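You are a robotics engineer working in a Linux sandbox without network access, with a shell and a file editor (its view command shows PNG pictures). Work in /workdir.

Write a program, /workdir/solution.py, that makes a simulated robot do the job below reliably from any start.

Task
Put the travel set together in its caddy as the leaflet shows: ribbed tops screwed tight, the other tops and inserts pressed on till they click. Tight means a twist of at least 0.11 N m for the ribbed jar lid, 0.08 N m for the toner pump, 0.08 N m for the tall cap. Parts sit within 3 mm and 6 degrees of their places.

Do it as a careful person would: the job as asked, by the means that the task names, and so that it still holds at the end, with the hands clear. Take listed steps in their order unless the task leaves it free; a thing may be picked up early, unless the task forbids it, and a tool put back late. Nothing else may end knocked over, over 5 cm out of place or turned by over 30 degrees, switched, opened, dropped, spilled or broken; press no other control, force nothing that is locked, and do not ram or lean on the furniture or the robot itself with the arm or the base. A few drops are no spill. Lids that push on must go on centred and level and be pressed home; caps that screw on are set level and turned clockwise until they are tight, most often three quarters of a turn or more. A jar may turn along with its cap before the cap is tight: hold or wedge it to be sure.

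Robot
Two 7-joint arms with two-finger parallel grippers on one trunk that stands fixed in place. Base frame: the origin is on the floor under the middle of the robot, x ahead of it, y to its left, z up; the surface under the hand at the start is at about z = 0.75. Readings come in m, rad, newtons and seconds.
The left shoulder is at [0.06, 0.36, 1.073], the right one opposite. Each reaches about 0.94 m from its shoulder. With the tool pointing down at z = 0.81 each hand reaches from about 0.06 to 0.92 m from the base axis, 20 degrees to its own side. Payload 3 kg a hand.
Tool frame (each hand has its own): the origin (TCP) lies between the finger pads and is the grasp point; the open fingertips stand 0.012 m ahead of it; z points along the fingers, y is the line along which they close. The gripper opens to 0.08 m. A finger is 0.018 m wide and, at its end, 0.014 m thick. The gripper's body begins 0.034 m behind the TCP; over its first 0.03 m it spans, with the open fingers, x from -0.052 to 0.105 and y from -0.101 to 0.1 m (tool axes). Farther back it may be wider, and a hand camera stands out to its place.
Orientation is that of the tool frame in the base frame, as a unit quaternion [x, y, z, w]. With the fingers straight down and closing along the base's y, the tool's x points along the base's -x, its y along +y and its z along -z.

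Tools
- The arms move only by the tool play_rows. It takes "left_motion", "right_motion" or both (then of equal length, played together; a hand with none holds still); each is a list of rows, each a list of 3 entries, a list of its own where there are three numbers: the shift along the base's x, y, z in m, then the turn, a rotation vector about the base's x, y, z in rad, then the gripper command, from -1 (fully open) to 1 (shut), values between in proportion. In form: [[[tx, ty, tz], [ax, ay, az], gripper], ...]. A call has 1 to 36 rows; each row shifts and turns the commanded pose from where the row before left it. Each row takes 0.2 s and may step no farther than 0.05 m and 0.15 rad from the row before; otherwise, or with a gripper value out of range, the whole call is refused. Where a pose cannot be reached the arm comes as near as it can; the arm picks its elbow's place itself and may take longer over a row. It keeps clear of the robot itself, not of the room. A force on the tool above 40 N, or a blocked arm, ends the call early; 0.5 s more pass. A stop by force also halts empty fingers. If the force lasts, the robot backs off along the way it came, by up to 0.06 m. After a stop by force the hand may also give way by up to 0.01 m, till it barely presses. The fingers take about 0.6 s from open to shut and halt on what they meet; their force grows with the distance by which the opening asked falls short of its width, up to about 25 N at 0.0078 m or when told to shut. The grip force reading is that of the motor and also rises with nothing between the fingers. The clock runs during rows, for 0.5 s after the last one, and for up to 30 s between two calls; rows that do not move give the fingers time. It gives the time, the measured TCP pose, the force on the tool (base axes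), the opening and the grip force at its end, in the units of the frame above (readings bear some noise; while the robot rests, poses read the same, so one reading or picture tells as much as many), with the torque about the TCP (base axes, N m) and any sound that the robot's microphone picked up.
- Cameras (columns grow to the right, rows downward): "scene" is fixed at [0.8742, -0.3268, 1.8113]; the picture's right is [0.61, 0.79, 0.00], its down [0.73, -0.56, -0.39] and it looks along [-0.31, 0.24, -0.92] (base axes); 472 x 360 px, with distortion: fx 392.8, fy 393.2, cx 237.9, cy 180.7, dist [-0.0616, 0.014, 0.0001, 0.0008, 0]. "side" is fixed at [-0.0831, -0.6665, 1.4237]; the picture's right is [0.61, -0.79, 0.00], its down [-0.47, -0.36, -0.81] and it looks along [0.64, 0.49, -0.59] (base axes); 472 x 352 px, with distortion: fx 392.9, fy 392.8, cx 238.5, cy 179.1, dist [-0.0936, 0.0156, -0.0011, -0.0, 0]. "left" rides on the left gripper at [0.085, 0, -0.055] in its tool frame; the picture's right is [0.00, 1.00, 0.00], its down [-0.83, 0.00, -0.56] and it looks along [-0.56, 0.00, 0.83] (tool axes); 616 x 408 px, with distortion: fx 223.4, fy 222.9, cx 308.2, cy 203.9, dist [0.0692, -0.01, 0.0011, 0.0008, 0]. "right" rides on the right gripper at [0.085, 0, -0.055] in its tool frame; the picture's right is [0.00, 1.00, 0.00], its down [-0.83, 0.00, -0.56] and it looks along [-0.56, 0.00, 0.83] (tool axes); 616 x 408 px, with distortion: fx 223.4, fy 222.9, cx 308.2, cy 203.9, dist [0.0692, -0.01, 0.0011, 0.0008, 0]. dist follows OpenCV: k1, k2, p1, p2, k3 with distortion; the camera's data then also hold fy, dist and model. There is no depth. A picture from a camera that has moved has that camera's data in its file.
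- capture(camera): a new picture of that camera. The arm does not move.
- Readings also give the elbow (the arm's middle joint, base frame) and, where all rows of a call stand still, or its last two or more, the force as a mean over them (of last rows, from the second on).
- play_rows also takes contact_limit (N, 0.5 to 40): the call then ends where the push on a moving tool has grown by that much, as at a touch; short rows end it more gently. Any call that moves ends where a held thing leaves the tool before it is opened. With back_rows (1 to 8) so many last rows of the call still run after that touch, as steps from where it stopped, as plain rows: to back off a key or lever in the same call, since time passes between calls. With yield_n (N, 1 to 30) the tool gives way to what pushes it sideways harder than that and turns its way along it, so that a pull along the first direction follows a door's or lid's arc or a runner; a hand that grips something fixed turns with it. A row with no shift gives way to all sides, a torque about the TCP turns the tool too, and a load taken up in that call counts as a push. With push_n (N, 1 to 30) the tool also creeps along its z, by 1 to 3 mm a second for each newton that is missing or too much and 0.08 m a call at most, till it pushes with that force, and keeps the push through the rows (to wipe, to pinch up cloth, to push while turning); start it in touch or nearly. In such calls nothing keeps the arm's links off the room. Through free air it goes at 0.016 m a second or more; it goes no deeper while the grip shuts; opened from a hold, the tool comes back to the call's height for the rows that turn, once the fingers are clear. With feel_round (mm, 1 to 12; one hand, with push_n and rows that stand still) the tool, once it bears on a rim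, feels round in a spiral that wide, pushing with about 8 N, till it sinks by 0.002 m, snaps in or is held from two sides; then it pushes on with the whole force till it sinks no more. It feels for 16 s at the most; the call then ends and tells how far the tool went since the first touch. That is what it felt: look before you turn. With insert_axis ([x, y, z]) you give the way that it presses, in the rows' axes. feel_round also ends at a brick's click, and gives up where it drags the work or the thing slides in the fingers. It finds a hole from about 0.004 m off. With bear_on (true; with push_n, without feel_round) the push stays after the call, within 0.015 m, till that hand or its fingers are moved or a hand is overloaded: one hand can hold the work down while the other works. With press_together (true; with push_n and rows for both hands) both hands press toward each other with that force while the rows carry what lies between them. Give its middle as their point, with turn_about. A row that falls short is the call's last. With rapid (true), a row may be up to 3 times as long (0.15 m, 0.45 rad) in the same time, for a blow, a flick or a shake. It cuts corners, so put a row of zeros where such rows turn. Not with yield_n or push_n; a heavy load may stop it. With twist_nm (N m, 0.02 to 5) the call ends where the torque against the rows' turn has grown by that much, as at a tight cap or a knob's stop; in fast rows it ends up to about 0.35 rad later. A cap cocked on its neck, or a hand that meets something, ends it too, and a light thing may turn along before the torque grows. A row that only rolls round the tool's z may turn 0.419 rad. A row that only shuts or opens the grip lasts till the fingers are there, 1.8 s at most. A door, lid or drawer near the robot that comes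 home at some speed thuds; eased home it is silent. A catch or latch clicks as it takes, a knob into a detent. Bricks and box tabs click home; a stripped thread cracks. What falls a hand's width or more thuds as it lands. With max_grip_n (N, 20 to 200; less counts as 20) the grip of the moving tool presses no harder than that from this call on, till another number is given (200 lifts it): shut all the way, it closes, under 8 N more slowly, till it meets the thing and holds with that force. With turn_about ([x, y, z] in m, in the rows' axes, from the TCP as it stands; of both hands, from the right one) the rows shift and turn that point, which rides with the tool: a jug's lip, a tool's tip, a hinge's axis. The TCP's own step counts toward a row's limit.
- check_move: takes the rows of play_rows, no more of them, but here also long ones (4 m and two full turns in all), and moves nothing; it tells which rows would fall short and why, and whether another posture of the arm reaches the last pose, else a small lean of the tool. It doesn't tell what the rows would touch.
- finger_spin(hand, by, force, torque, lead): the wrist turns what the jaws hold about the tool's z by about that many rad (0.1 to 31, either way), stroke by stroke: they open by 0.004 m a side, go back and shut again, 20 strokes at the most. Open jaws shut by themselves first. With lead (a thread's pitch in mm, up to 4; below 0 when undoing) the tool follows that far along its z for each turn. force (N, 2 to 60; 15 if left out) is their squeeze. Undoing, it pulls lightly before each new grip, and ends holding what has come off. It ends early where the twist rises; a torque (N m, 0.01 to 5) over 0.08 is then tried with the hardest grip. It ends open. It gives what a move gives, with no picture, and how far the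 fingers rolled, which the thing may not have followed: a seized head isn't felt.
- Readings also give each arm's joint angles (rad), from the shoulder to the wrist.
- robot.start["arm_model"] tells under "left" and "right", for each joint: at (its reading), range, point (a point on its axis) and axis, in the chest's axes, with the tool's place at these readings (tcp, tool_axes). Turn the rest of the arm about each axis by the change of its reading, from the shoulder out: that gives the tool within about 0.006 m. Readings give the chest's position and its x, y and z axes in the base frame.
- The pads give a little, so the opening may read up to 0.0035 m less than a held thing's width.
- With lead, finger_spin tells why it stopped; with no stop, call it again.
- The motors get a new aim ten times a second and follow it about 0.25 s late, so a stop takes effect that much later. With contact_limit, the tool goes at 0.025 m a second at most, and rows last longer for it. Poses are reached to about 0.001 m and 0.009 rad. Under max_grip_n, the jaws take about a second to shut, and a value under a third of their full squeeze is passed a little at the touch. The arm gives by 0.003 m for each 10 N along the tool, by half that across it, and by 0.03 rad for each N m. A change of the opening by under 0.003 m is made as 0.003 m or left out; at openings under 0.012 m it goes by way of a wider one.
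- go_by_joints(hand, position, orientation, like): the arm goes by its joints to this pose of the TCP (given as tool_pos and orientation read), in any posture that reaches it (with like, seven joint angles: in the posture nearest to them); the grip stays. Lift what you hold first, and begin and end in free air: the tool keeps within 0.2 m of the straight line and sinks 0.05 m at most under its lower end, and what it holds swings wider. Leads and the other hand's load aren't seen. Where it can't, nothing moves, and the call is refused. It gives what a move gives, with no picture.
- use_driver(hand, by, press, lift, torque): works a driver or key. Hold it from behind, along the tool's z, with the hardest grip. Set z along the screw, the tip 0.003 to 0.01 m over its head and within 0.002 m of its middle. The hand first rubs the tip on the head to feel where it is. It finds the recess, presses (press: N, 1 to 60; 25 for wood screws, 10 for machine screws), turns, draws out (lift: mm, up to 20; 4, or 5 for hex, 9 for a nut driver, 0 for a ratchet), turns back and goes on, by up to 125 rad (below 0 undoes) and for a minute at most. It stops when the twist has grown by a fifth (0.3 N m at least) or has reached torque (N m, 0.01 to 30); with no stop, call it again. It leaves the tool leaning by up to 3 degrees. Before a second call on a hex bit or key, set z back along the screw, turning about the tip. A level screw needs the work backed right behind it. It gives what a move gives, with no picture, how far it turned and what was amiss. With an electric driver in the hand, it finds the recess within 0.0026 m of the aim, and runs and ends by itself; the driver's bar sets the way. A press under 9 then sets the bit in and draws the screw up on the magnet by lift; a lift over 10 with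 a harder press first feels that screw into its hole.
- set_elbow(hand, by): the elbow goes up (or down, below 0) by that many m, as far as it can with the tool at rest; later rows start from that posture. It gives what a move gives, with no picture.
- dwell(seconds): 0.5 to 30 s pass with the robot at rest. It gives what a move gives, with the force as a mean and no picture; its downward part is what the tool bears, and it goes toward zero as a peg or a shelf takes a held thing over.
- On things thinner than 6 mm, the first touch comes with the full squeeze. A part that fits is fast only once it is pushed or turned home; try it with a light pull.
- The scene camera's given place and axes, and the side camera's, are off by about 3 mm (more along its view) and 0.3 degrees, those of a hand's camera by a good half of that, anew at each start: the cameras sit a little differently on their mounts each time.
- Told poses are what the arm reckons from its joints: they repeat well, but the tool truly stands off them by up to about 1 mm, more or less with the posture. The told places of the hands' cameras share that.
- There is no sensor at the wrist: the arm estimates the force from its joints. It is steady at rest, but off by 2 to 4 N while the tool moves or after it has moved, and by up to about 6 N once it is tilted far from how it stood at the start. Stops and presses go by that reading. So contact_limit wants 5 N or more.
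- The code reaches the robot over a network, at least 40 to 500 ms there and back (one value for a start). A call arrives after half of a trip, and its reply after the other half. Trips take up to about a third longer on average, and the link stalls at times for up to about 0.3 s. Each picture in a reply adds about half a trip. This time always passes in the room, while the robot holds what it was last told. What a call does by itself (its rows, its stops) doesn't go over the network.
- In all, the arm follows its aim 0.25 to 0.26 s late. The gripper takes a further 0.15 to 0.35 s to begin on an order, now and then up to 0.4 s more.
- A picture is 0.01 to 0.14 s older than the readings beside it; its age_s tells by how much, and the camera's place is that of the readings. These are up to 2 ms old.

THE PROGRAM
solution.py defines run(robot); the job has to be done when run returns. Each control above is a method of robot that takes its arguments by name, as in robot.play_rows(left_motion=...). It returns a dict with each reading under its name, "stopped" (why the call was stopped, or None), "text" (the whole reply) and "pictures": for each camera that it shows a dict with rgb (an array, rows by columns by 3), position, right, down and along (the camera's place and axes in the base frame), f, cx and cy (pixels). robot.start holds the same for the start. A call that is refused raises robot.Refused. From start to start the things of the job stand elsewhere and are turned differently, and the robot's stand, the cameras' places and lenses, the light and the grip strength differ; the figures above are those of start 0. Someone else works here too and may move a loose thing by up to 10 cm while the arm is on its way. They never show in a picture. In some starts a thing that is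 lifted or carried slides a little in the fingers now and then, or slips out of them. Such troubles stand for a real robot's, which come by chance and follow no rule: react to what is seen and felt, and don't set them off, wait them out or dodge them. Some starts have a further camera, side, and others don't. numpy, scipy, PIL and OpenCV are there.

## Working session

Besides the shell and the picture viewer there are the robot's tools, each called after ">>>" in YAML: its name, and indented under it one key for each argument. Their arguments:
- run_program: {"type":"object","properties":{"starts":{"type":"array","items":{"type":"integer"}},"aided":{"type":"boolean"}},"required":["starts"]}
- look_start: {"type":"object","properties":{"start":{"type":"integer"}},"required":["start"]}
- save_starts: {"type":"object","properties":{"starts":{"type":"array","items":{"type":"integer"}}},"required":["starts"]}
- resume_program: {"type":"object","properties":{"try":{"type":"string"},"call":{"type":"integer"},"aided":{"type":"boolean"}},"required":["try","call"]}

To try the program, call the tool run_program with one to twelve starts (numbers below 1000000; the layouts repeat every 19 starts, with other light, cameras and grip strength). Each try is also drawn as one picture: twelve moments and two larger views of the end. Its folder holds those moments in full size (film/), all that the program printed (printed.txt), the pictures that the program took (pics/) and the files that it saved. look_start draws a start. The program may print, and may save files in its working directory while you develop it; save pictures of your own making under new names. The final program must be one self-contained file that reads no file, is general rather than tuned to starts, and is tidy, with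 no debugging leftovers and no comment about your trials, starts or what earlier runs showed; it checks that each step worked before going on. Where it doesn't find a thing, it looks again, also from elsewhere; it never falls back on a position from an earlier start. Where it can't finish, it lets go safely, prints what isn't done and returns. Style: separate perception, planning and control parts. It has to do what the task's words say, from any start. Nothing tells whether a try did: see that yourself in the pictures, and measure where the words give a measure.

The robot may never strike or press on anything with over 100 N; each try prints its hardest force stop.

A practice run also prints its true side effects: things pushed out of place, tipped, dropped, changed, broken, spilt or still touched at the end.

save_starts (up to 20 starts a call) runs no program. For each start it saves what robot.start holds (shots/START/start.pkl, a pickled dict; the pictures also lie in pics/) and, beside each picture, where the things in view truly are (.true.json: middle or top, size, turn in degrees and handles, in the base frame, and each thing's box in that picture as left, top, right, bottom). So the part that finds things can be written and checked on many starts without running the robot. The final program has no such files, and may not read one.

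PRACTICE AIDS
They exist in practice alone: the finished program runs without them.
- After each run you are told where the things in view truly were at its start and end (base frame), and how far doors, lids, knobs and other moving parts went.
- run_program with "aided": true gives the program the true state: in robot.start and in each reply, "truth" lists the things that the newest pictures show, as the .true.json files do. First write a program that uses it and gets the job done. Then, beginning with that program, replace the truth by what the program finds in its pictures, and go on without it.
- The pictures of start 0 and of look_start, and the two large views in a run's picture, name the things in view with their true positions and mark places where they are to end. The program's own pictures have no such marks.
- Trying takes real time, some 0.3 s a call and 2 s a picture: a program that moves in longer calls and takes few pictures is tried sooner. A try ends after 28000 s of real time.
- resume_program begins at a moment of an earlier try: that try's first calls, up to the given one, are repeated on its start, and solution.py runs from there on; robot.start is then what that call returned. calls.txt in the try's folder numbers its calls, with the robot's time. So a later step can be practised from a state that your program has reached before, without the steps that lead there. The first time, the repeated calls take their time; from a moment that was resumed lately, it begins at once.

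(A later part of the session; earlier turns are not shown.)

```bash
cd /workdir && cat src/e2_assembler.py
```

```text
OVERVIEWS = {"right": [(0.34, -0.32), (0.5, -0.25)], "left": [(0.34, 0.24), (0.5, 0.15)]}
ROUND_A_MAT = [(-0.1, 0.13), (0.07, 0.1), (0.07, -0.1), (-0.1, -0.1), (-0.06, -0.26)]
ROUND_A_SPOT = [(-0.09, 0.08), (0.05, 0.0), (-0.09, -0.08)]
RIGHT_MAT_PARTS = {"roller ball", "talc shaker", "brush handle", "tall cap", "sifter", "brush head", "talc cap", "wide cover"}
MOVES, SETBACKS = 14, 5  # in one go at a part
PATIENCE = 2700  # s
STROKES = 140


class Assembler:
    """Does the job part by part, with one arm at work and the other parked."""

    def __init__(self, robot):
        chest = pose(np.array(robot.start["chest axes"]).T, robot.start["chest position"])
        self.arms = {hand: Arm(robot, hand) for hand in HANDS}
        self.scene, self.start_time = Scene(), robot.start["time_s"]
        self.observer = Observer(self.scene)
        self.planner = Planner(self.scene, {hand: Kinematics(robot.start["arm_model"][hand], chest) for hand in HANDS})

    # Getting about

    def go(self, arm, goal, bound_for=None):
        """Takes a hand to a pose, over the things on the table, in a posture that suits the pose it is bound for."""
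        route = self.planner.route(arm.hand, arm.posture, arm.aim, goal, arm.boxes, bound_for)
        if route is None:
            raise Setback(f"there is no way for the {arm.hand} hand")
        arm.parked = False
        if arm.move(*route.first) and route.posture is not None:
            self.swing(arm, route.posture, route.then[0])
            arm.move(*route.then)
        if arm.stopped or np.linalg.norm(arm.tool[:3, 3] - goal[:3, 3]) > 10 * MM:
            arm.back_out()
            raise Setback(f"the {arm.hand} hand did not get through")

    def swing(self, arm, posture, goal, splits=2):
        """Goes by the joints, in several parts if the robot finds no way for the whole."""
        if arm.swing(goal, posture):
            return
        if not splits:
            raise Setback(f"the {arm.hand} arm cannot change its posture")
        halfway = (arm.posture + posture) / 2
        self.swing(arm, halfway, self.planner.kinematics[arm.hand].tools(halfway)[0], splits - 1)
        self.swing(arm, posture, goal, splits - 1)

    def park(self, arm):
        if not arm.parked:
            self.go(arm, PARKED[arm.hand])
            arm.parked = True

    def use(self, hand):
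        """The arm of that hand, once the other one is out of its way."""
        self.park(self.arms[HANDS[hand == "left"]])
        return self.arms[hand]

    def nearest_first(self, place):
        return sorted(HANDS, key=lambda hand: np.linalg.norm(self.planner.kinematics[hand].points[0] - place))

    # Looking

    def look_from(self, arm, goal, bound_for=None):
        self.go(arm, goal, bound_for)
        return arm.look()

    def look_around(self, arm, centre, places):
        """Pictures from above the places, which are given from a centre, outward being the hand's own side."""
        views, centre = [], np.array([*centre[:2], TABLE])
        for ahead, outward in places:
            offset = np.array([ahead, outward if arm.hand == "left" else -outward, 0])
            goal = self.planner.viewpoint(arm.hand, arm.posture, centre + offset + 0.24 * UP, centre + offset * [0, 0.7, 0])
            if goal is not None:
                views.append(self.look_from(arm, goal))
        return views

    def look_from_aside(self, arm, hover, target, boxes, bound_for=None):
        """A picture of a target from beside a hover pose, in a list that is empty if there is no room for that."""
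        aside = self.planner.second_view(arm.hand, hover, target, boxes, bound_for)
        return [] if aside is None else [self.look_from(arm, aside, bound_for)]

    def inspect(self, arm, name, tool, hover, target, opening):
        """On the way to a tool pose, pictures of a target: from aside, and from the hover pose with that opening."""
        views = self.look_from_aside(arm, hover, target, np.vstack([arm.boxes, hull(opening)]), tool)
        arm.opening = opening
        views.append(self.look_from(arm, hover, tool))
        self.observer.check_neighbours(views, name)
        return views

    def overview(self):
        """Finds the fixtures roughly, from high above, and returns each hand's pictures."""
        views = {hand: [] for hand in HANDS}
        for attempt in range(2):
            for hand, places in OVERVIEWS.items():
                arm, axes = self.use(hand), pointing_down(0, 10 * DEG)
                arm.opening = 0.08
                views[hand].append(self.look_from(arm, pose(axes, np.array([*places[attempt], 1.17]) - axes @ CAMERA_MOUNT[:3, 3])))
                arm.calibrate(views[hand])
            if self.observer.find_fixtures(views["left"] + views["right"]):
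                return views
        raise Setback("the caddy, the mats or the leaflet are not to be seen")

    def survey(self):
        """Finds everything on the table. Each part is looked for round its usual mat first."""
        views = self.overview()
        for hand in HANDS:
            views[hand] += self.look_around(self.use(hand), self.scene.poses[f"{hand} mat"][:3, 3], ROUND_A_MAT)
            self.arms[hand].calibrate(views[hand])
        self.observer.find_fixtures(views["left"] + views["right"])
        for hand, (_, mat) in zip(HANDS, self.scene.mats):
            names = [name for name in STEPS if (name in RIGHT_MAT_PARTS) == (hand == "right") and name not in self.scene.placed]
            self.observer.find_parts(names, views[hand], mat[:3, 3], 0.25)
        return True

    def search(self, name):
        """Looks for a missing part: first where it was last seen, then over both mats, at last on its own seat."""
        place = self.scene.missing[name]
        near, far = self.nearest_first(place)
        rounds = [(near, place, ROUND_A_SPOT, 0.2), *((hand, self.scene.poses[f"{hand} mat"][:3, 3], ROUND_A_MAT, 0.35) for hand in (near, far))]
        for hand, centre, places, reach in rounds:
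            views = self.look_around(self.use(hand), centre, places)
            if views:
                self.observer.check_neighbours(views)
                self.observer.find_parts(list(self.scene.missing), views, centre, reach)
            if name in self.scene.poses:
                return
        if STEPS[name].onto in self.scene.placed:
            views = self.look_closely(apply(self.scene.seat(name), SHAPES[name].heart), 0.06 * level(np.pi / 2))
            if views:
                self.observer.measure_seated(name, views)
        self.scene.missing.pop(name, None)

    def look_closely(self, target, offset):
        """Pictures of a target from two places, which lie by that offset to either side of it."""
        arm, views = self.use(self.nearest_first(target)[0]), []
        for way in (-1, 1):
            goal = self.planner.viewpoint(arm.hand, arm.posture, target + way * offset + 0.14 * UP, target)
            if goal is not None:
                views.append(self.look_from(arm, goal))
        return views

    def look_into(self, name):
        """Looks at a lying cap from both ends to see which of them is open."""
        T = self.scene.poses[name]
        views = self.look_closely(apply(T, SHAPES[name].heart), 0.11 * level(heading(T[:3, 2])))
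        if views and self.observer.confirm(name, views):
            self.observer.orient(name, views)

    # Picking and placing

    def approach(self, plan, opening):
        """Brings a hand to a part as planned, if a close look shows the part where it was thought to be.

        Returns the arm and the tool pose, adjusted to what was seen."""
        arm, name, shape = self.use(plan.hand), plan.name, SHAPES[plan.name]
        expected = self.scene.poses[name]
        views = self.inspect(arm, name, plan.tool, backed_off(plan.tool, standoff(name)), apply(expected, shape.heart), opening)
        if not self.observer.confirm(name, views) or self.scene.missing:
            raise Surprise(f"the {', '.join(self.scene.missing)} has been moved")
        tool = self.scene.poses[name] @ inverse(expected) @ plan.tool
        if apart(shape, self.scene.poses[name], expected) > 12 * MM or not self.planner.still_fits(name, tool, opening):
            raise Surprise(f"the {name} is not quite where it seemed to be")
        arm.move(backed_off(tool, standoff(name)), tool, contact_limit=TOUCH + 1)
        if np.linalg.norm(arm.tool[:3, 3] - tool[:3, 3]) > 3 * MM:
            arm.move(backed_off(tool, standoff(name)))
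            raise Setback(f"the fingers met something on their way to the {name}")
        return arm, tool

    def pick(self, plan):
        """Takes a part up, and returns the arm that holds it."""
        name, opening = plan.name, self.planner.opening(plan.name, plan.tool, plan.grip.width)
        arm, tool = self.approach(plan, opening)
        if not arm.hold(name, plan.grip.displaced(inverse(arm.tool) @ tool)):
            arm.set_opening(opening)
            arm.move(backed_off(tool, standoff(name)))
            raise Setback(f"the fingers did not get hold of the {name}")
        lift = self.planner.lift(name, self.scene.poses[name])
        del self.scene.poses[name]
        arm.move(raised(arm.aim, lift), step=0.015)
        return arm

    def shove(self, plan):
        """Pushes a part along. It then has to be found anew."""
        arm, tool = self.approach(plan, 0.0)
        arm.move(shifted(tool, plan.shift), step=4 * MM, contact_limit=TOUCH + 3)
        clear = shifted(arm.aim, -4 * MM * unit(plan.shift))
        self.scene.lose(plan.name, apply(self.scene.poses[plan.name], SHAPES[plan.name].heart) + clear[:3, 3] - tool[:3, 3])
        arm.move(clear, backed_off(clear, standoff(plan.name)), step=0.025)

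    def release_pose(self, arm, goals):
        tool = self.planner.release(arm.hand, arm.posture, arm.load, arm.grip, goals)
        if tool is None:
            raise Setback(f"the {arm.load} cannot be brought to its place as it is held")
        return tool

    def check_grip(self, arm, view):
        arm.grip = Grip(self.observer.grip_seen(arm.load, arm.grip.pose, view), arm.grip.width)

    def leave(self, arm, name, T):
        """Lets go of a part, which then has that pose, draws the hand back and feels whether it has clung to a pad."""
        width = arm.grip.width
        self.scene.put(name, T)
        for tries_left in (2, 1, 0):
            arm.let_go(self.planner.opening(name, arm.tool, width, WIDE_PLAY))
            start = arm.aim
            arm.move(backed_off(start, standoff(name)), step=0.025)
            if not (tries_left and arm.meets(width)):
                break
            arm.move(start, contact_limit=TOUCH)

    def set_down(self, arm, goals):
        """Stands or lays the held part on the table."""
        name = arm.load
        for _ in range(2):
            grip, tool = arm.grip.pose, self.release_pose(arm, goals)
            self.check_grip(arm, self.look_from(arm, raised(tool, 0.03), tool))
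            if turn_between(arm.grip.pose, grip) < 4 * DEG:
                break
        T = tool @ grip
        tool = shifted(tool, T[:3, 3] - (tool @ arm.grip.pose)[:3, 3])
        arm.move(raised(tool, 8 * MM), contact_limit=TOUCH)
        if not arm.stopped:
            arm.move(raised(tool, -MM), step=1.5 * MM, contact_limit=TOUCH)
        self.leave(arm, name, settled(SHAPES[name], T, self.scene.mats, np.inf))

    def find_socket(self, arm, kind):
        """Hovers over the socket of the held part, measures both, and returns the tool pose that seats the part."""
        name, shape = arm.load, SHAPES[arm.load]
        for _ in range(4):
            grip, depth = arm.grip.pose, self.scene.depth(name, kind)
            tool = self.release_pose(arm, self.planner.socket(name, kind))
            expected = tool @ grip
            views = self.inspect(arm, name, tool, raised(tool, depth + HOVER), expected[:3, 3] + depth * UP, 0.0)
            self.check_grip(arm, views[-1])
            if self.observer.follow_socket(name, kind, views):
                if turn_between(arm.grip.pose, grip) < 6 * DEG:
                    return aligned(shape, self.scene.socket(name, kind), expected) @ inverse(arm.grip.pose)
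            elif kind != "stand":
                self.observer.find_caddy(self.look_around(arm, expected[:3, 3], ROUND_A_SPOT) or views)
        for part in self.scene.stack(name) * (kind != "stand"):
            self.scene.lose(part, self.scene.poses[part][:3, 3])
        raise Setback(f"the place for the {name} is not to be seen")

    def feel_in(self, arm, rest, overrun, tolerance, spread):
        """Lowers the held part to its rest, and tells how far short of that it stopped.

        While it stops on a rim, it is set down again a little to each side in turn."""
        for way in (None, 0, 180, 60, 240, 120, 300):
            goal = rest if way is None else shifted(rest, spread * level(heading(rest[:3, 0]) + way * DEG))
            if way is not None:
                above = raised(arm.aim, 1.5 * MM + max(GIVE * arm.force[2], 0))
                arm.move(above, raised(goal, above[2, 3] - goal[2, 3]))
            arm.move(raised(goal, -overrun), step=(2.5 if arm.aim[2, 3] > rest[2, 3] + 0.03 else 1.5) * MM, contact_limit=TOUCH)
            short = arm.tool[2, 3] - rest[2, 3]
            if arm.clicked or short < tolerance:
                break
        return short

    def insert(self, arm, kind):
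        """Brings the held part into its socket until it rests there, on its catch or on its thread.

        Returns the height of the TCP at which the part is right home."""
        name, step = arm.load, STEPS[arm.load]
        travel, fit = (step.travel, step.fit) if kind == "seat" else (8 * MM, "loose")
        for spread in (0.9 * MM, 1.7 * MM, 1.2 * MM):
            tool, depth = self.find_socket(arm, kind), self.scene.depth(name, kind)
            arm.move(raised(tool, depth + 0.02), raised(tool, depth + 5 * MM), step=0.015)
            arm.clicked = False
            overrun, tolerance = (MM, 0.35 * (depth - travel)) if fit == "loose" else (3 * MM, min(2 * MM, (depth - travel) / 2))
            short = self.feel_in(arm, raised(tool, travel), overrun, tolerance, spread)
            upside_down = SHAPES[name].clear and short > depth - travel - 4 * MM
            if fit == "click" and short >= tolerance and not upside_down:
                arm.press((12, 18), max(tool[2, 3], arm.tool[2, 3] - travel) - MM)
            if arm.clicked or short < tolerance:
                return tool[2, 3]
            arm.move(raised(arm.aim, arm.tool[2, 3] + depth + 0.01 - arm.aim[2, 3]), step=0.015)
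            if upside_down:
                arm.grip = Grip(flipped(SHAPES[name], arm.grip.pose), arm.grip.width)
                raise Surprise(f"the {name} is upside down")
        raise Setback(f"the {name} does not go in")

    # Making fast

    def click_on(self, arm, name, home):
        """Presses a part home, first in the grip and then with the shut fingertips, and tells whether it clicked."""
        seat = self.scene.seat(name)
        arm.press((12, 19, 25), home - MM)
        self.leave(arm, name, seat)
        if not arm.clicked:
            tips = apply(seat, [0, 0, SHAPES[name].height]) + 12 * MM * UP
            arm.set_opening(0.0)
            arm.move(pose(pointing_down(heading(-arm.tool[:3, 0])), tips + (STEPS[name].travel + 6 * MM) * UP), step=0.02)
            arm.press((25, 34), tips[2] - MM)
            arm.move(raised(arm.aim, 0.035))
        return arm.clicked

    def grip_seated(self, arm, name, foot):
        """Grips a cap in the caddy whose foot is at that place."""
        tool, width = pose(pointing_down(heading(-arm.aim[:3, 0])), foot + STEPS[name].hold * UP), STEPS[name].width
        if arm.width < width:
            arm.set_opening(self.planner.opening(name, tool, width))
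        arm.move(raised(tool, max(arm.aim[2, 3] - tool[2, 3], 0)), tool, contact_limit=TOUCH + 1)
        if not arm.hold(name, standing_grips(name, True)[0]):
            arm.set_opening(width + FINGER_PLAY)
            arm.move(raised(arm.aim, standoff(name)), step=0.025)
            self.scene.lose(name, foot)
            raise Setback(f"the fingers lost the {name}")

    def regrip(self, arm, name, foot, back):
        """Opens the fingers round a cap, turns them back by an angle and grips it again. Returns the angle reached."""
        arm.let_go(self.planner.opening(name, arm.tool, arm.grip.width, WIDE_PLAY))
        arm.set_opening(arm.grip.width + FINGER_PLAY)
        back = arm.twist(back, foot, 0.14)
        self.grip_seated(arm, name, foot)
        return back

    def screw_on(self, arm, name, run):
        """Turns a cap clockwise, briskly for the run and then in short steps, and tells whether it came tight.

        A push keeps the caddy from turning along, and a round bottle until its thread is at its end."""
        step, seat = STEPS[name], self.scene.seat(name)
        thread, axis, square = 2 * np.pi * step.turns, seat[:3, 3], SHAPES[step.onto].square
        stride, options = (10 * DEG, dict(push_n=12, max_grip_n=24)) if square else (30 * DEG, dict(push_n=16))
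        ahead, behind = self.planner.turning_range(arm.hand, arm.posture, arm.tool, name)
        turned, feel = 0.0, ThreadFeel()
        for _ in range(STROKES):
            if feel.tight or turned > 2 * thread + np.pi:
                break
            if ahead < stride * (1 if feel.height else 2):
                foot = axis + step.travel * max(1 - turned / thread, 0) * UP
                back = self.regrip(arm, name, foot, min(behind, max(run - turned, 0) + 20 * stride))
                ahead, behind, feel.height = ahead + back, behind - back, None
            if turned < run - stride:
                done = -arm.twist(-min(ahead, run - turned), axis, 0.14, push_n=7, twist_nm=0.3)
                run = run * (not arm.stopped)
            else:
                done = -arm.twist(-min(ahead, stride), axis, 0.09, **options)
                feel.note(done, arm.tool[2, 3], arm.torque[2], square)
            turned, ahead, behind = turned + done, ahead - done, behind + done
        self.leave(arm, name, seat)
        return feel.tight

    def square_up(self, arm, name):
        """Turns a square bottle by its cap from the stop at which screwing has left it to the middle of its well's play."""
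        scene, bottle, askew = self.scene, STEPS[name].onto, -WELL_PLAY
        for _ in range(2):
            seat = scene.seat(name)
            self.grip_seated(arm, name, seat[:3, 3])
            arm.twist(-askew, seat[:3, 3], 0.03)
            self.leave(arm, name, seat)
            scene.carry(scene.stack(name), scene.seat(bottle))
            self.observer.follow_socket(name, "seat", [arm.look()])
            askew = wrapped(heading(scene.poses[bottle][:3, 0]) - heading(scene.poses["caddy"][:3, 0]), np.pi / 2)
            if abs(askew) < 3.5 * DEG:
                break

    def look_at_seat(self, arm, name):
        """Looks at a part that has been put on its seat, if need be from a second side. Notes where it is."""
        hover, views = arm.aim, [arm.look()]
        self.observer.measure_seated(name, views)
        if not self.scene.on_seat(name):
            self.observer.measure_seated(name, views + self.look_from_aside(arm, hover, self.scene.seat(name)[:3, 3], arm.boxes))
            self.go(arm, hover)

    def screw_home(self, arm, name):
        """Screws a cap on, and once more if it is then seen to stand too high. Tells whether it came tight."""
        tight = self.screw_on(arm, name, 2 * np.pi * STEPS[name].turns - 35 * DEG)
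        self.look_at_seat(arm, name)
        if self.scene.on_socket(name) and not self.scene.on_seat(name):
            self.grip_seated(arm, name, self.scene.poses[name][:3, 3])
            tight = self.screw_on(arm, name, 0)
        return tight and (name in self.scene.missing or self.scene.on_socket(name))

    def fasten(self, arm, name, home):
        """Lets the inserted part go or makes it fast. It counts as placed if it is heard, felt or seen to be so."""
        scene, step = self.scene, STEPS[name]
        if step.fit == "screw":
            sure = self.screw_home(arm, name)
        elif step.fit == "click":
            sure = self.click_on(arm, name, home)
            if not sure:
                self.look_at_seat(arm, name)
        else:
            self.leave(arm, name, scene.seat(name))
            self.look_at_seat(arm, name)
            sure = scene.on_seat(name)
        if not sure:
            if step.fit == "loose" or not scene.on_socket(name):
                raise Setback(f"the {name} is not in its place")
            scene.doubtful.append(name)
        if step.onto != "caddy":
            scene.put(name, scene.seat(name))
        scene.placed.append(name)
        if step.fit == "screw" and SHAPES[step.onto].square:
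            self.square_up(arm, name)

    def fasten_where_it_is(self, plan):
        """Makes a part fast that already rests on its catch or its thread; lifting it might take its carrier along."""
        name, seat = plan.name, self.scene.seat(plan.name)
        arm, _ = self.approach(plan, self.planner.opening(name, plan.tool, plan.grip.width))
        self.grip_seated(arm, name, np.r_[seat[:2, 3], self.scene.poses[name][2, 3]])
        self.fasten(arm, name, seat[2, 3] + STEPS[name].hold)

    # The job

    def deliver(self, arm, goals):
        """Takes the held part to one of the goals."""
        name, kind = arm.load, goals.kind
        if kind == "floor":
            self.set_down(arm, goals)
        elif kind == "seat":
            self.fasten(arm, name, self.insert(arm, kind))
        else:
            self.insert(arm, kind)
            self.leave(arm, name, self.scene.socket(name, kind))

    def put_aside(self, arm):
        """Puts the held part where it can well be taken anew; failing that, on any free spot."""
        name = arm.load
        for goals in itertools.chain(self.planner.rests(name), [None]):
            goals = goals or self.planner.rests_as_held(name, (arm.aim @ arm.grip.pose)[:3, :3])
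            if self.planner.release(arm.hand, arm.posture, name, arm.grip, goals) is not None:
                self.attempt(self.deliver, arm, goals)
            if not arm.load:
                break

    def lower(self, arm):
        """The last resort for freeing a hand: the part is let go on whatever is under it."""
        start = arm.aim
        arm.move(raised(start, TABLE - start[2, 3]), step=5 * MM, contact_limit=TOUCH)
        self.scene.lose(arm.load, arm.tool[:3, 3])
        arm.let_go(min(arm.grip.width + FINGER_PLAY, 0.08))
        arm.move(start)

    def free_hands(self):
        for arm, means in itertools.product(self.arms.values(), (self.put_aside, self.put_aside, self.lower)):
            if arm.load:
                self.attempt(means, arm)

    def attempt(self, action, *arguments):
        """Does something that may go wrong in any way, and returns its result, or None if it did go wrong."""
        try:
            return action(*arguments)
        except Exception as setback:
            print(f"Setback: {setback}.")
            if isinstance(setback, Slip):
                self.scene.lose(setback.name, setback.place)

    def carry_out(self, plan):
        scene, name, shape = self.scene, plan.name, SHAPES[plan.name]
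        if shape.bore and not shape.clear and lies(scene.poses[name]) and name not in scene.oriented:
            self.look_into(name)
        elif isinstance(plan, Shove):
            self.shove(plan)
        elif plan.goals.kind == "seat" and STEPS[name].fit != "loose" and scene.on_socket(name):
            self.fasten_where_it_is(plan)
        else:
            self.deliver(self.pick(plan), plan.goals)

    def advance(self, name):
        """Does the next thing on the way to placing a part, and tells whether there was one. Failed plans are noted."""
        scene = self.scene
        if name not in scene.poses and name not in scene.missing:
            scene.lose(name, scene.poses["right mat" if name in RIGHT_MAT_PARTS else "left mat"][:3, 3])
        while scene.missing:
            self.search(next(iter(scene.missing)))
        plan = name in scene.poses and self.planner.next_move(name)
        try:
            if plan:
                self.carry_out(plan)
        except Setback as setback:
            self.planner.failures += [plan] * (not isinstance(setback, Surprise))
            raise
        return bool(plan)

    def due(self, name):
        """Whether a part still has to be placed, its carrier is in place and there is time left."""
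        ready = name not in self.scene.placed and STEPS[name].onto in ("caddy", *self.scene.placed)
        return ready and max(arm.time for arm in self.arms.values()) - self.start_time < PATIENCE

    def pursue(self, name):
        """Works on a part until it is in place, there is nothing left to try or the setbacks pile up."""
        outcomes = []
        while self.due(name) and False not in outcomes and outcomes.count(None) < SETBACKS and len(outcomes) < MOVES:
            outcomes.append(self.attempt(self.advance, name))
            self.free_hands()

    def place(self, name):
        """Places a part; if that does not succeed, the whole table is looked over anew for a second go."""
        self.pursue(name)
        if self.due(name):
            self.attempt(self.survey)
            self.pursue(name)

    def work(self):
        """Places the parts in the leaflet's order, and then comes back to those that gave trouble."""
        if any(self.attempt(self.survey) for _ in range(2)):
            for _, name in itertools.product(range(3), STEPS):
                self.place(name)

    def finish(self):
        """Lets go of what is still held, takes the hands away and reports."""
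        self.free_hands()
        for arm in self.arms.values():
            self.attempt(self.park, arm)
        left_over = [name for name in STEPS if name not in self.scene.placed]
        if left_over:
            print(f"Not done: {', '.join(left_over)}.")
        if self.scene.doubtful:
            print(f"In place, but not sure to be fast: {', '.join(self.scene.doubtful)}.")
        if not left_over and not self.scene.doubtful:
            print("The travel set is complete.")


def run(robot):
    assembler = Assembler(robot)
    try:
        assembler.work()
    finally:
        assembler.finish()
```

```bash
cd /workdir && cat src/e1_arm.py src/c6_observer.py
```

```text
# ======================================================================================================================
# Control
# ======================================================================================================================

ROWS_PER_CALL = 36
GIVE = 0.4 * MM  # how far the arm gives for each newton along the tool
TOUCH = 7


class Setback(Exception):
    """A step did not go as planned, so the next one has to be planned anew."""


class Surprise(Setback):
    """A thing is not where it was thought to be, which is no fault of the plan."""


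class Slip(Setback):
    """A held part has left the fingers."""

    def __init__(self, name, place):
        super().__init__(f"the {name} slipped out of the fingers")
        self.name, self.place = name, place


class ThreadFeel:
    """Tells from short turning steps under a push when a cap is tight.

    The cap then stops sinking along its thread. If its bottle is wedged, the twist rises until the fingers slip round
    the cap, and slipping fingers sink much faster than the thread would take them."""

    PITCH = 3 * MM

    def __init__(self):
        self.height, self.steps, self.tight = None, [], False

    def note(self, angle, height, torque, wedged):
        if self.height:
            self.steps.append((angle, self.height - height, torque))
        self.height = height
        if len(self.steps) > 1:
            angles, sinks, torques = np.transpose(self.steps[::-1])
            recent = np.searchsorted(np.cumsum(angles), 110 * DEG) + 1
            stalled = recent <= len(angles) and sinks[:recent].sum() < 0.45 * self.PITCH * angles[:recent].sum() / (2 * np.pi)
            self.tight = stalled or wedged and (sinks[:2].sum() > 1.2 * MM or torques[:2].min() > 0.4)


class Arm:
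    """One arm with its gripper and its camera. Moves are reckoned from its aim, the pose that it was last told."""

    def __init__(self, robot, hand):
        self.robot, self.hand = robot, hand
        self.mount, self.gain, self.samples, self.offsets = CAMERA_MOUNT, np.ones(3, np.float32), 0, []
        self.load = self.grip = None
        self.opening, self.clicked, self.parked, self.trail = 0.08, False, False, []
        self.read(robot.start)
        self.aim = self.tool

    @property
    def boxes(self):
        return hull(self.width, 0, self.load, self.grip)

    def read(self, reply):
        self.tool = pose(Rotation.from_quat(reply[f"{self.hand}_orientation"]).as_matrix(), reply[f"{self.hand}_tool_pos"])
        self.posture = np.array(reply[f"{self.hand}_joint angles"])
        self.force, self.torque = np.array(reply[f"{self.hand}_wrist_force"]), np.array(reply[f"{self.hand}_torque"])
        self.width, self.squeeze = reply[f"{self.hand}_width"], reply[f"{self.hand}_grasp_force"]
        self.stopped, self.time = reply.get("stopped"), reply["time_s"]
        self.clicked |= "snap" in str(reply.get("heard"))

    def check_load(self):
        """Fingers that have closed further have lost their load, or hold it where it is narrower."""
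        name = self.load
        if name and self.width < self.grip.width - 4 * MM:
            if self.width < 2 * MM or self.squeeze < 10:
                self.load = None
                raise Slip(name, self.tool[:3, 3])
            self.grip = self.grip.narrowed(SHAPES[name], unit(-self.tool[2, :3] * [1, 0, 1]), self.width)
            raise Surprise(f"the {name} has slid in the fingers")

    def look(self):
        """A picture from the hand's camera, whose told place is brought in line with the tool's readings."""
        picture = self.robot.capture(camera=self.hand)["pictures"][self.hand]
        view = View(picture, self.hand, self.width, self.mount, self.load and (SHAPES[self.load], self.grip.pose))
        self.offsets.append(self.tool[:3, 3] - view.tool[:3, 3])
        view.tool, view.gain = shifted(view.tool, np.mean(self.offsets, 0)), self.gain
        return view

    def calibrate(self, views):
        """Learns the camera's place and colours from pictures of the mats taken with the fingers wide open,
        unless it has done so from more pictures before."""
        if len(views) > self.samples:
            mount, support = find_mount(views)
            self.mount, self.gain, self.samples = mount if support > 0.3 else self.mount, colour_gain(views), len(views)
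        for view in views:
            view.recalibrate(self.mount, self.gain)

    def play(self, poses, **options):
        """Plays a row from each pose to the next, and tells whether the arm got through without a stop."""
        rows = [[(B[:3, 3] - A[:3, 3]).tolist(), rotvec_of(B[:3, :3] @ A[:3, :3].T).tolist(), 1 - self.opening / 0.04]
                for A, B in itertools.pairwise(poses)]
        self.stopped, self.trail = None, poses
        try:
            while rows and not self.stopped:
                call, rows = rows[:ROWS_PER_CALL], rows[ROWS_PER_CALL:]
                self.read(self.robot.play_rows(**{f"{self.hand}_motion": call}, **options))
        finally:
            self.aim = self.aim_after(poses, options.get("push_n"))
        self.check_load()
        return not self.stopped

    def aim_after(self, poses, push):
        """A stop leaves the aim where the tool is, and a push below that. In free air it is drawn toward the readings,
        which scatter about it."""
        goal, gap = poses[-1], poses[-1][:3, 3] - self.tool[:3, 3]
        if self.stopped or np.linalg.norm(gap) > 12 * MM or turn_between(goal, self.tool) > 3 * DEG:
            return self.tool
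        if push:
            return raised(goal, -gap[2] - GIVE * push)
        free = self.force[2] < 4 and differ(poses[0], goal)
        return blend(goal, self.tool, free * (0.3 if np.linalg.norm(gap) < 2 * MM else 0.7))

    def move(self, *corners, step=0.04, **options):
        """Moves straight from corner to corner, with a pause at each so as not to cut it."""
        legs = [waypoints(ends, step, 0.14) for ends in itertools.pairwise([self.aim, *corners]) if differ(*ends)]
        return self.play([T for leg in legs for T in leg] or [self.aim], **options)

    def back_out(self):
        """Goes back a little along the rows that were last played."""
        reached = np.argmin([np.linalg.norm(T[:3, 3] - self.tool[:3, 3]) + 0.1 * turn_between(T, self.tool) for T in self.trail])
        self.move(*self.trail[max(reached - 3, 0):reached][::-1])

    def swing(self, goal, posture):
        """Goes to a pose by the joints, and tells whether the robot agreed to."""
        try:
            self.read(self.robot.go_by_joints(hand=self.hand, position=goal[:3, 3].tolist(), like=posture.tolist(),
                                              orientation=Rotation.from_matrix(goal[:3, :3]).as_quat().tolist()))
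        except self.robot.Refused:
            return False
        self.aim, self.trail = self.tool, [self.tool]
        self.check_load()
        return True

    def set_opening(self, opening, **options):
        self.opening = opening
        self.play([self.aim] * 3, **options)

    def hold(self, name, grip):
        """Shuts the fingers on a part, and tells whether they met something of its width."""
        self.set_opening(0.0, max_grip_n=200)
        if abs(self.width - grip.width + 0.5 * MM) < 3 * MM:
            self.load, self.grip = name, grip
        return self.load is not None

    def let_go(self, opening):
        self.ease()
        self.load = None
        self.set_opening(opening)

    def meets(self, width):
        """Narrows the opening, and tells whether there is a thing of that width between the fingers."""
        self.set_opening(max(width - 8 * MM, 0))
        return self.width > max(width - 4.5 * MM, 2 * MM)

    def ease(self):
        """Takes the push off that a contact has left."""
        rise = max(self.tool[2, 3] - self.aim[2, 3], GIVE * self.force[2] * (self.force[2] > 4))
        if rise > MM:
            self.move(raised(self.aim, rise))

    def press(self, forces, bottom):
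        """Presses straight down, to that height at most, with one force after the other until there is a click."""
        for force in forces:
            if not self.clicked:
                self.move(raised(self.aim, bottom - self.aim[2, 3] - 1.3 * GIVE * force), step=MM, contact_limit=force)
                self.ease()

    def twist(self, angle, axis, step, **options):
        """Turns the tool about the vertical through a point, and tells by how much it did."""
        start = self.aim
        angles = np.linspace(0, angle, int(np.ceil(abs(angle) / step)) + 1)
        self.play([turned_about(start, part * UP, axis) for part in angles], **options)
        return angle / 2 + wrapped(heading(self.aim[:3, 1]) - heading(start[:3, 1]) - angle / 2)


class Observer:
    """Keeps the scene up to date from the pictures of the hands' cameras."""

    CLOSE = (9, 7, 5, 3, 2, 2)

    def __init__(self, scene):
        self.scene, self.random = scene, np.random.default_rng(0)

    def evidence(self, views, ignore=()):
        evidence = Evidence(views, self.scene.table)
        for shape, T in self.scene.things(ignore):
            evidence.explain(shape, T)
        return evidence

    def find_fixtures(self, views):
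        """Finds the table, the two mats, what stands behind them and the caddy between them; tells if all were seen."""
        scene, askew = self.scene, [-0.2, 0, 0.2]
        scene.table = find_table(views)
        evidence = Evidence(views, scene.table, ("wood",))
        fits = {name: find_standing(SHAPES[name], evidence, around([0.5, side], np.array([0.35, 0.3])), askew, self.random)
                for name, side in (("left mat", 0.3), ("right mat", -0.4))}
        middle = (fits["left mat"].pose[:2, 3] + fits["right mat"].pose[:2, 3]) / 2
        evidence = Evidence(views, scene.table)
        for name, area, yaws, lean in (("basket", around(middle + [0.325, -0.25], np.array([0.125, 0.25])), askew, 0),
                                       ("leaflet", around(middle + [0.275, 0.2], np.array([0.125, 0.3])), askew, LEAFLET_LEAN),
                                       ("caddy", around(middle, 0.2), CADDY_YAWS, 0)):
            fits[name] = find_standing(SHAPES[name], evidence, area, yaws, self.random, lean)
            evidence.explain(SHAPES[name], fits[name].pose)
        fits["pump stand"] = fit_pose(SHAPES["pump stand"], fits["left mat"].pose @ STAND_ON_MAT, views,
                                      stiffness([3 * MM, 3 * MM, MM], 0.002))
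        if scene.placed:
            del fits["caddy"]
        scene.poses.update({name: fit.pose for name, fit in fits.items()})
        scene.bare = bare_ground(views, scene.table, scene.mats)
        return all(fit.worth > 0.6 for name, fit in fits.items() if name not in ("basket", "pump stand"))

    def find_caddy(self, views):
        """Finds the caddy after it has been moved, and tells whether it was seen."""
        names = ("caddy", *self.scene.placed)
        area = around(self.scene.poses["caddy"][:3, 3], 0.15)
        fit = find_standing(SHAPES["caddy"], self.evidence(views, names), area, CADDY_YAWS, self.random)
        turned_round = self.scene.placed and fit.pose[:3, 0] @ self.scene.poses["caddy"][:3, 0] < 0
        if fit.worth > 0.6:
            self.scene.carry(names, fit.pose @ pose(turn(np.pi * UP)) if turned_round else fit.pose)
        return fit.worth > 0.6

    def find_part(self, name, evidence, centre, reach):
        """The best fit for a loose part round a point: on the table, or else on top of the caddy."""
        scene = self.scene
        others, top = scene.things((name,)), apply(scene.poses["caddy"], np.c_[around([0, 0], np.array([0.105, 0.068])), np.zeros(4)])
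        fits = [find_loose(name, evidence, around(centre, reach, scene.table), LOW, others, scene.slabs, self.random)]
        if fits[0].worth < CONVINCING and floor_under(centre, scene.slabs, reach) > HIGH[0]:
            fits.append(find_loose(name, evidence, around(centre, reach, top[:, :2]), HIGH, others, scene.slabs, self.random))
        return max(fits, key=lambda fit: fit.worth)

    def find_parts(self, names, views, centre, reach):
        """Looks for loose parts round a point. Those that are not seen for sure count as missing."""
        scene, evidence = self.scene, self.evidence(views, names)
        for name in names:
            scene.lose(name, scene.poses[name][:3, 3] if name in scene.poses else scene.missing.get(name, centre))
        for name in sorted(names, key=LOOSE_ORDER.index):
            fit = self.find_part(name, evidence, centre, reach)
            if fit.worth > CREDIBLE:
                scene.put(name, fit.pose)
                evidence.explain(SHAPES[name], fit.pose)

    def confirm(self, name, views):
        """Measures a loose part closely, and tells whether the newest picture still shows it."""
        scene, shape = self.scene, SHAPES[name]
        evidence, others, before = self.evidence(views, (name,)), scene.things((name,)), scene.poses[name]
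        heart = apply(before, shape.heart)
        fit = judged(evidence, shape, evidence.votes(shape), fit_loose(shape, before, views, others, scene.slabs, self.CLOSE))
        if fit.worth < PLAIN:
            afresh = self.find_part(name, evidence, heart, 0.03)
            fit = afresh if afresh.worth > fit.worth + 0.15 else fit
        covered = coverage(self.evidence(views[-1:], (name,)), shape, fit.pose)
        unmoved = apart(shape, fit.pose, before) < 3 * MM and fit.support + 0.5 * covered > 0.55
        if covered < -0.3 or not (unmoved or fit.worth > CREDIBLE):
            scene.lose(name, heart)
            return False
        reversed_cap = shape.bore and fit.pose[:3, 2] @ before[:3, 2] < -0.7
        scene.put(name, aligned(shape, flipped(shape, fit.pose) if reversed_cap else fit.pose, before))
        if shape.bore and not shape.clear and not lies(fit.pose):
            self.orient(name, views)
        return True

    def orient(self, name, views):
        """Turns the pose of a cap end for end if its top looks more open than its foot."""
        shape, T = SHAPES[name], self.scene.poses[name]
        foot, top = (openness(shape, T, views, self.scene.things((name,)), end) for end in (0, 1))
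        self.scene.put(name, flipped(shape, T) if top > foot else T)
        self.scene.oriented.add(name)

    def check_neighbours(self, views, but=None):
        """Notes the loose parts near the camera as missing if their places are seen to be empty."""
        evidence = self.evidence(views[-1:])
        for name in set(self.scene.loose) - {but}:
            heart = apply(self.scene.poses[name], SHAPES[name].heart)
            if np.linalg.norm(heart - views[-1].eye) < 0.3 and coverage(evidence, SHAPES[name], self.scene.poses[name]) < -0.7:
                self.scene.lose(name, heart)

    def follow(self, names, shape, prior, views, others, play):
        """Measures an upright thing that is about so near its prior pose, and moves those that ride on it along.

        Tells whether it was seen."""
        tie = stiffness([play, play, 0.7 * MM], [0.001, 0.001, 0.1])
        fits = [fit_pose(shape, prior, views, tie, others, reaches) for reaches in (self.CLOSE, self.CLOSE[3:])]
        fit = max(fits, key=lambda fit: fit.support - 0.05 * apart(shape, fit.pose, prior) / play)
        seen = fit.support > 0.33 and fit.points > 20 and apart(shape, fit.pose, prior) < 4 * play
        if seen:
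            self.scene.carry(names, fit.pose)
        return seen

    def follow_fixture(self, name, riders, floor, views):
        T = upright(self.scene.poses[name])
        return self.follow((name, *riders), SHAPES[name], raised(T, floor - T[2, 3]), views, self.scene.things((name,)), 3 * MM)

    def follow_caddy(self, views):
        return self.follow_fixture("caddy", self.scene.placed, TABLE, views)

    def follow_socket(self, name, kind, views):
        """Measures where the socket of a part is now, and tells whether it was seen."""
        scene, stack = self.scene, self.scene.stack(name)
        if kind == "stand":
            return self.follow_fixture("pump stand", (), MAT, views)
        caddy_seen = self.follow_caddy(views)
        if not (stack and caddy_seen):
            return caddy_seen
        prior = pose(upright(scene.poses[stack[0]])[:3, :3], scene.seat(stack[0])[:3, 3])
        if self.follow(stack, stacked(stack), prior, views, scene.things(stack), 1.2 * MM):
            return True
        scene.carry(stack, prior)
        return coverage(self.evidence(views, ("caddy", *stack)), SHAPES[stack[0]], prior) > 0.2

    def grip_seen(self, name, held, view):
        """The pose of a held part in the tool frame. It may have slid down, swung about the line between the pads,
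        or sit cocked between them."""
        shape, close_up, bare = SHAPES[name], view.from_tool(), copy.copy(view)
        bare.load = None
        evidence = self.evidence([bare])
        votes, down = evidence.votes(shape), -view.tool[2, :3] * [1, 0, 1]

        def rated(T, cocking=0.003, swinging=0.003):
            tie = stiffness([2 * MM, 0.2 * MM, 3 * MM], [cocking, swinging, 0.003])
            fit = fit_pose(shape, T, [close_up], tie, (), (12, *self.CLOSE), pivot=inverse(T)[:3, 3] + PAD_MIDDLE * T[2, :3])
            fit.pose = view.tool @ fit.pose
            return judged(evidence, shape, votes, fit)

        slid = [rated(shifted(held, slide * MM * down)) for slide in range(5, 26, 5)]
        swung = [rated(pose(turn([0, angle * DEG, 0]), slide * MM * down) @ held, swinging=0.15)
                 for angle in range(-75, 76, 15) for slide in (0, 7, 16)]
        cocked = [rated(shifted(turned_about(held, [side * DEG, angle * DEG, 0], PAD_MIDDLE * UP), slide * MM * down), 0.1, 0.15)
                  for side, angle, slide in [*itertools.product((-15, 15), range(-45, 46, 15), [0]),
                                             *itertools.product((-7, 7), [0], (0, 7, 16))]]
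        best = rated(held)
        for fits, margin in [(slid, 0.17), (swung, 0.17), (cocked, 0.3)][:1 if name == "roller ball" else 3]:
            other = max(fits, key=lambda fit: fit.worth)
            distinct = apart(shape, other.pose, best.pose) > 4 * MM or turn_between(other.pose, best.pose) > 8 * DEG
            if other.worth > best.worth + (margin if distinct else 0.45):
                best = other
        seen = inverse(view.tool) @ best.pose
        return seen if best.support > 0.3 and apart(shape, seen, held) > 2 * MM else held

    def measure_seated(self, name, views):
        """Measures a part that has been put on its seat. If it is not seen there, it counts as missing."""
        scene, shape = self.scene, SHAPES[name]
        scene.put(name, scene.seat(name))
        self.follow_socket(name, "seat", views)
        seat = scene.seat(name)
        fit = fit_pose(shape, seat, views, stiffness(2 * MM, [0.05, 0.05, 0.1]), scene.things((name,)), self.CLOSE)
        if fit.support + 0.3 * coverage(self.evidence(views, carriers(name)), shape, fit.pose) > 0.4:
            scene.put(name, fit.pose)
        else:
            scene.lose(name, seat[:3, 3])
```

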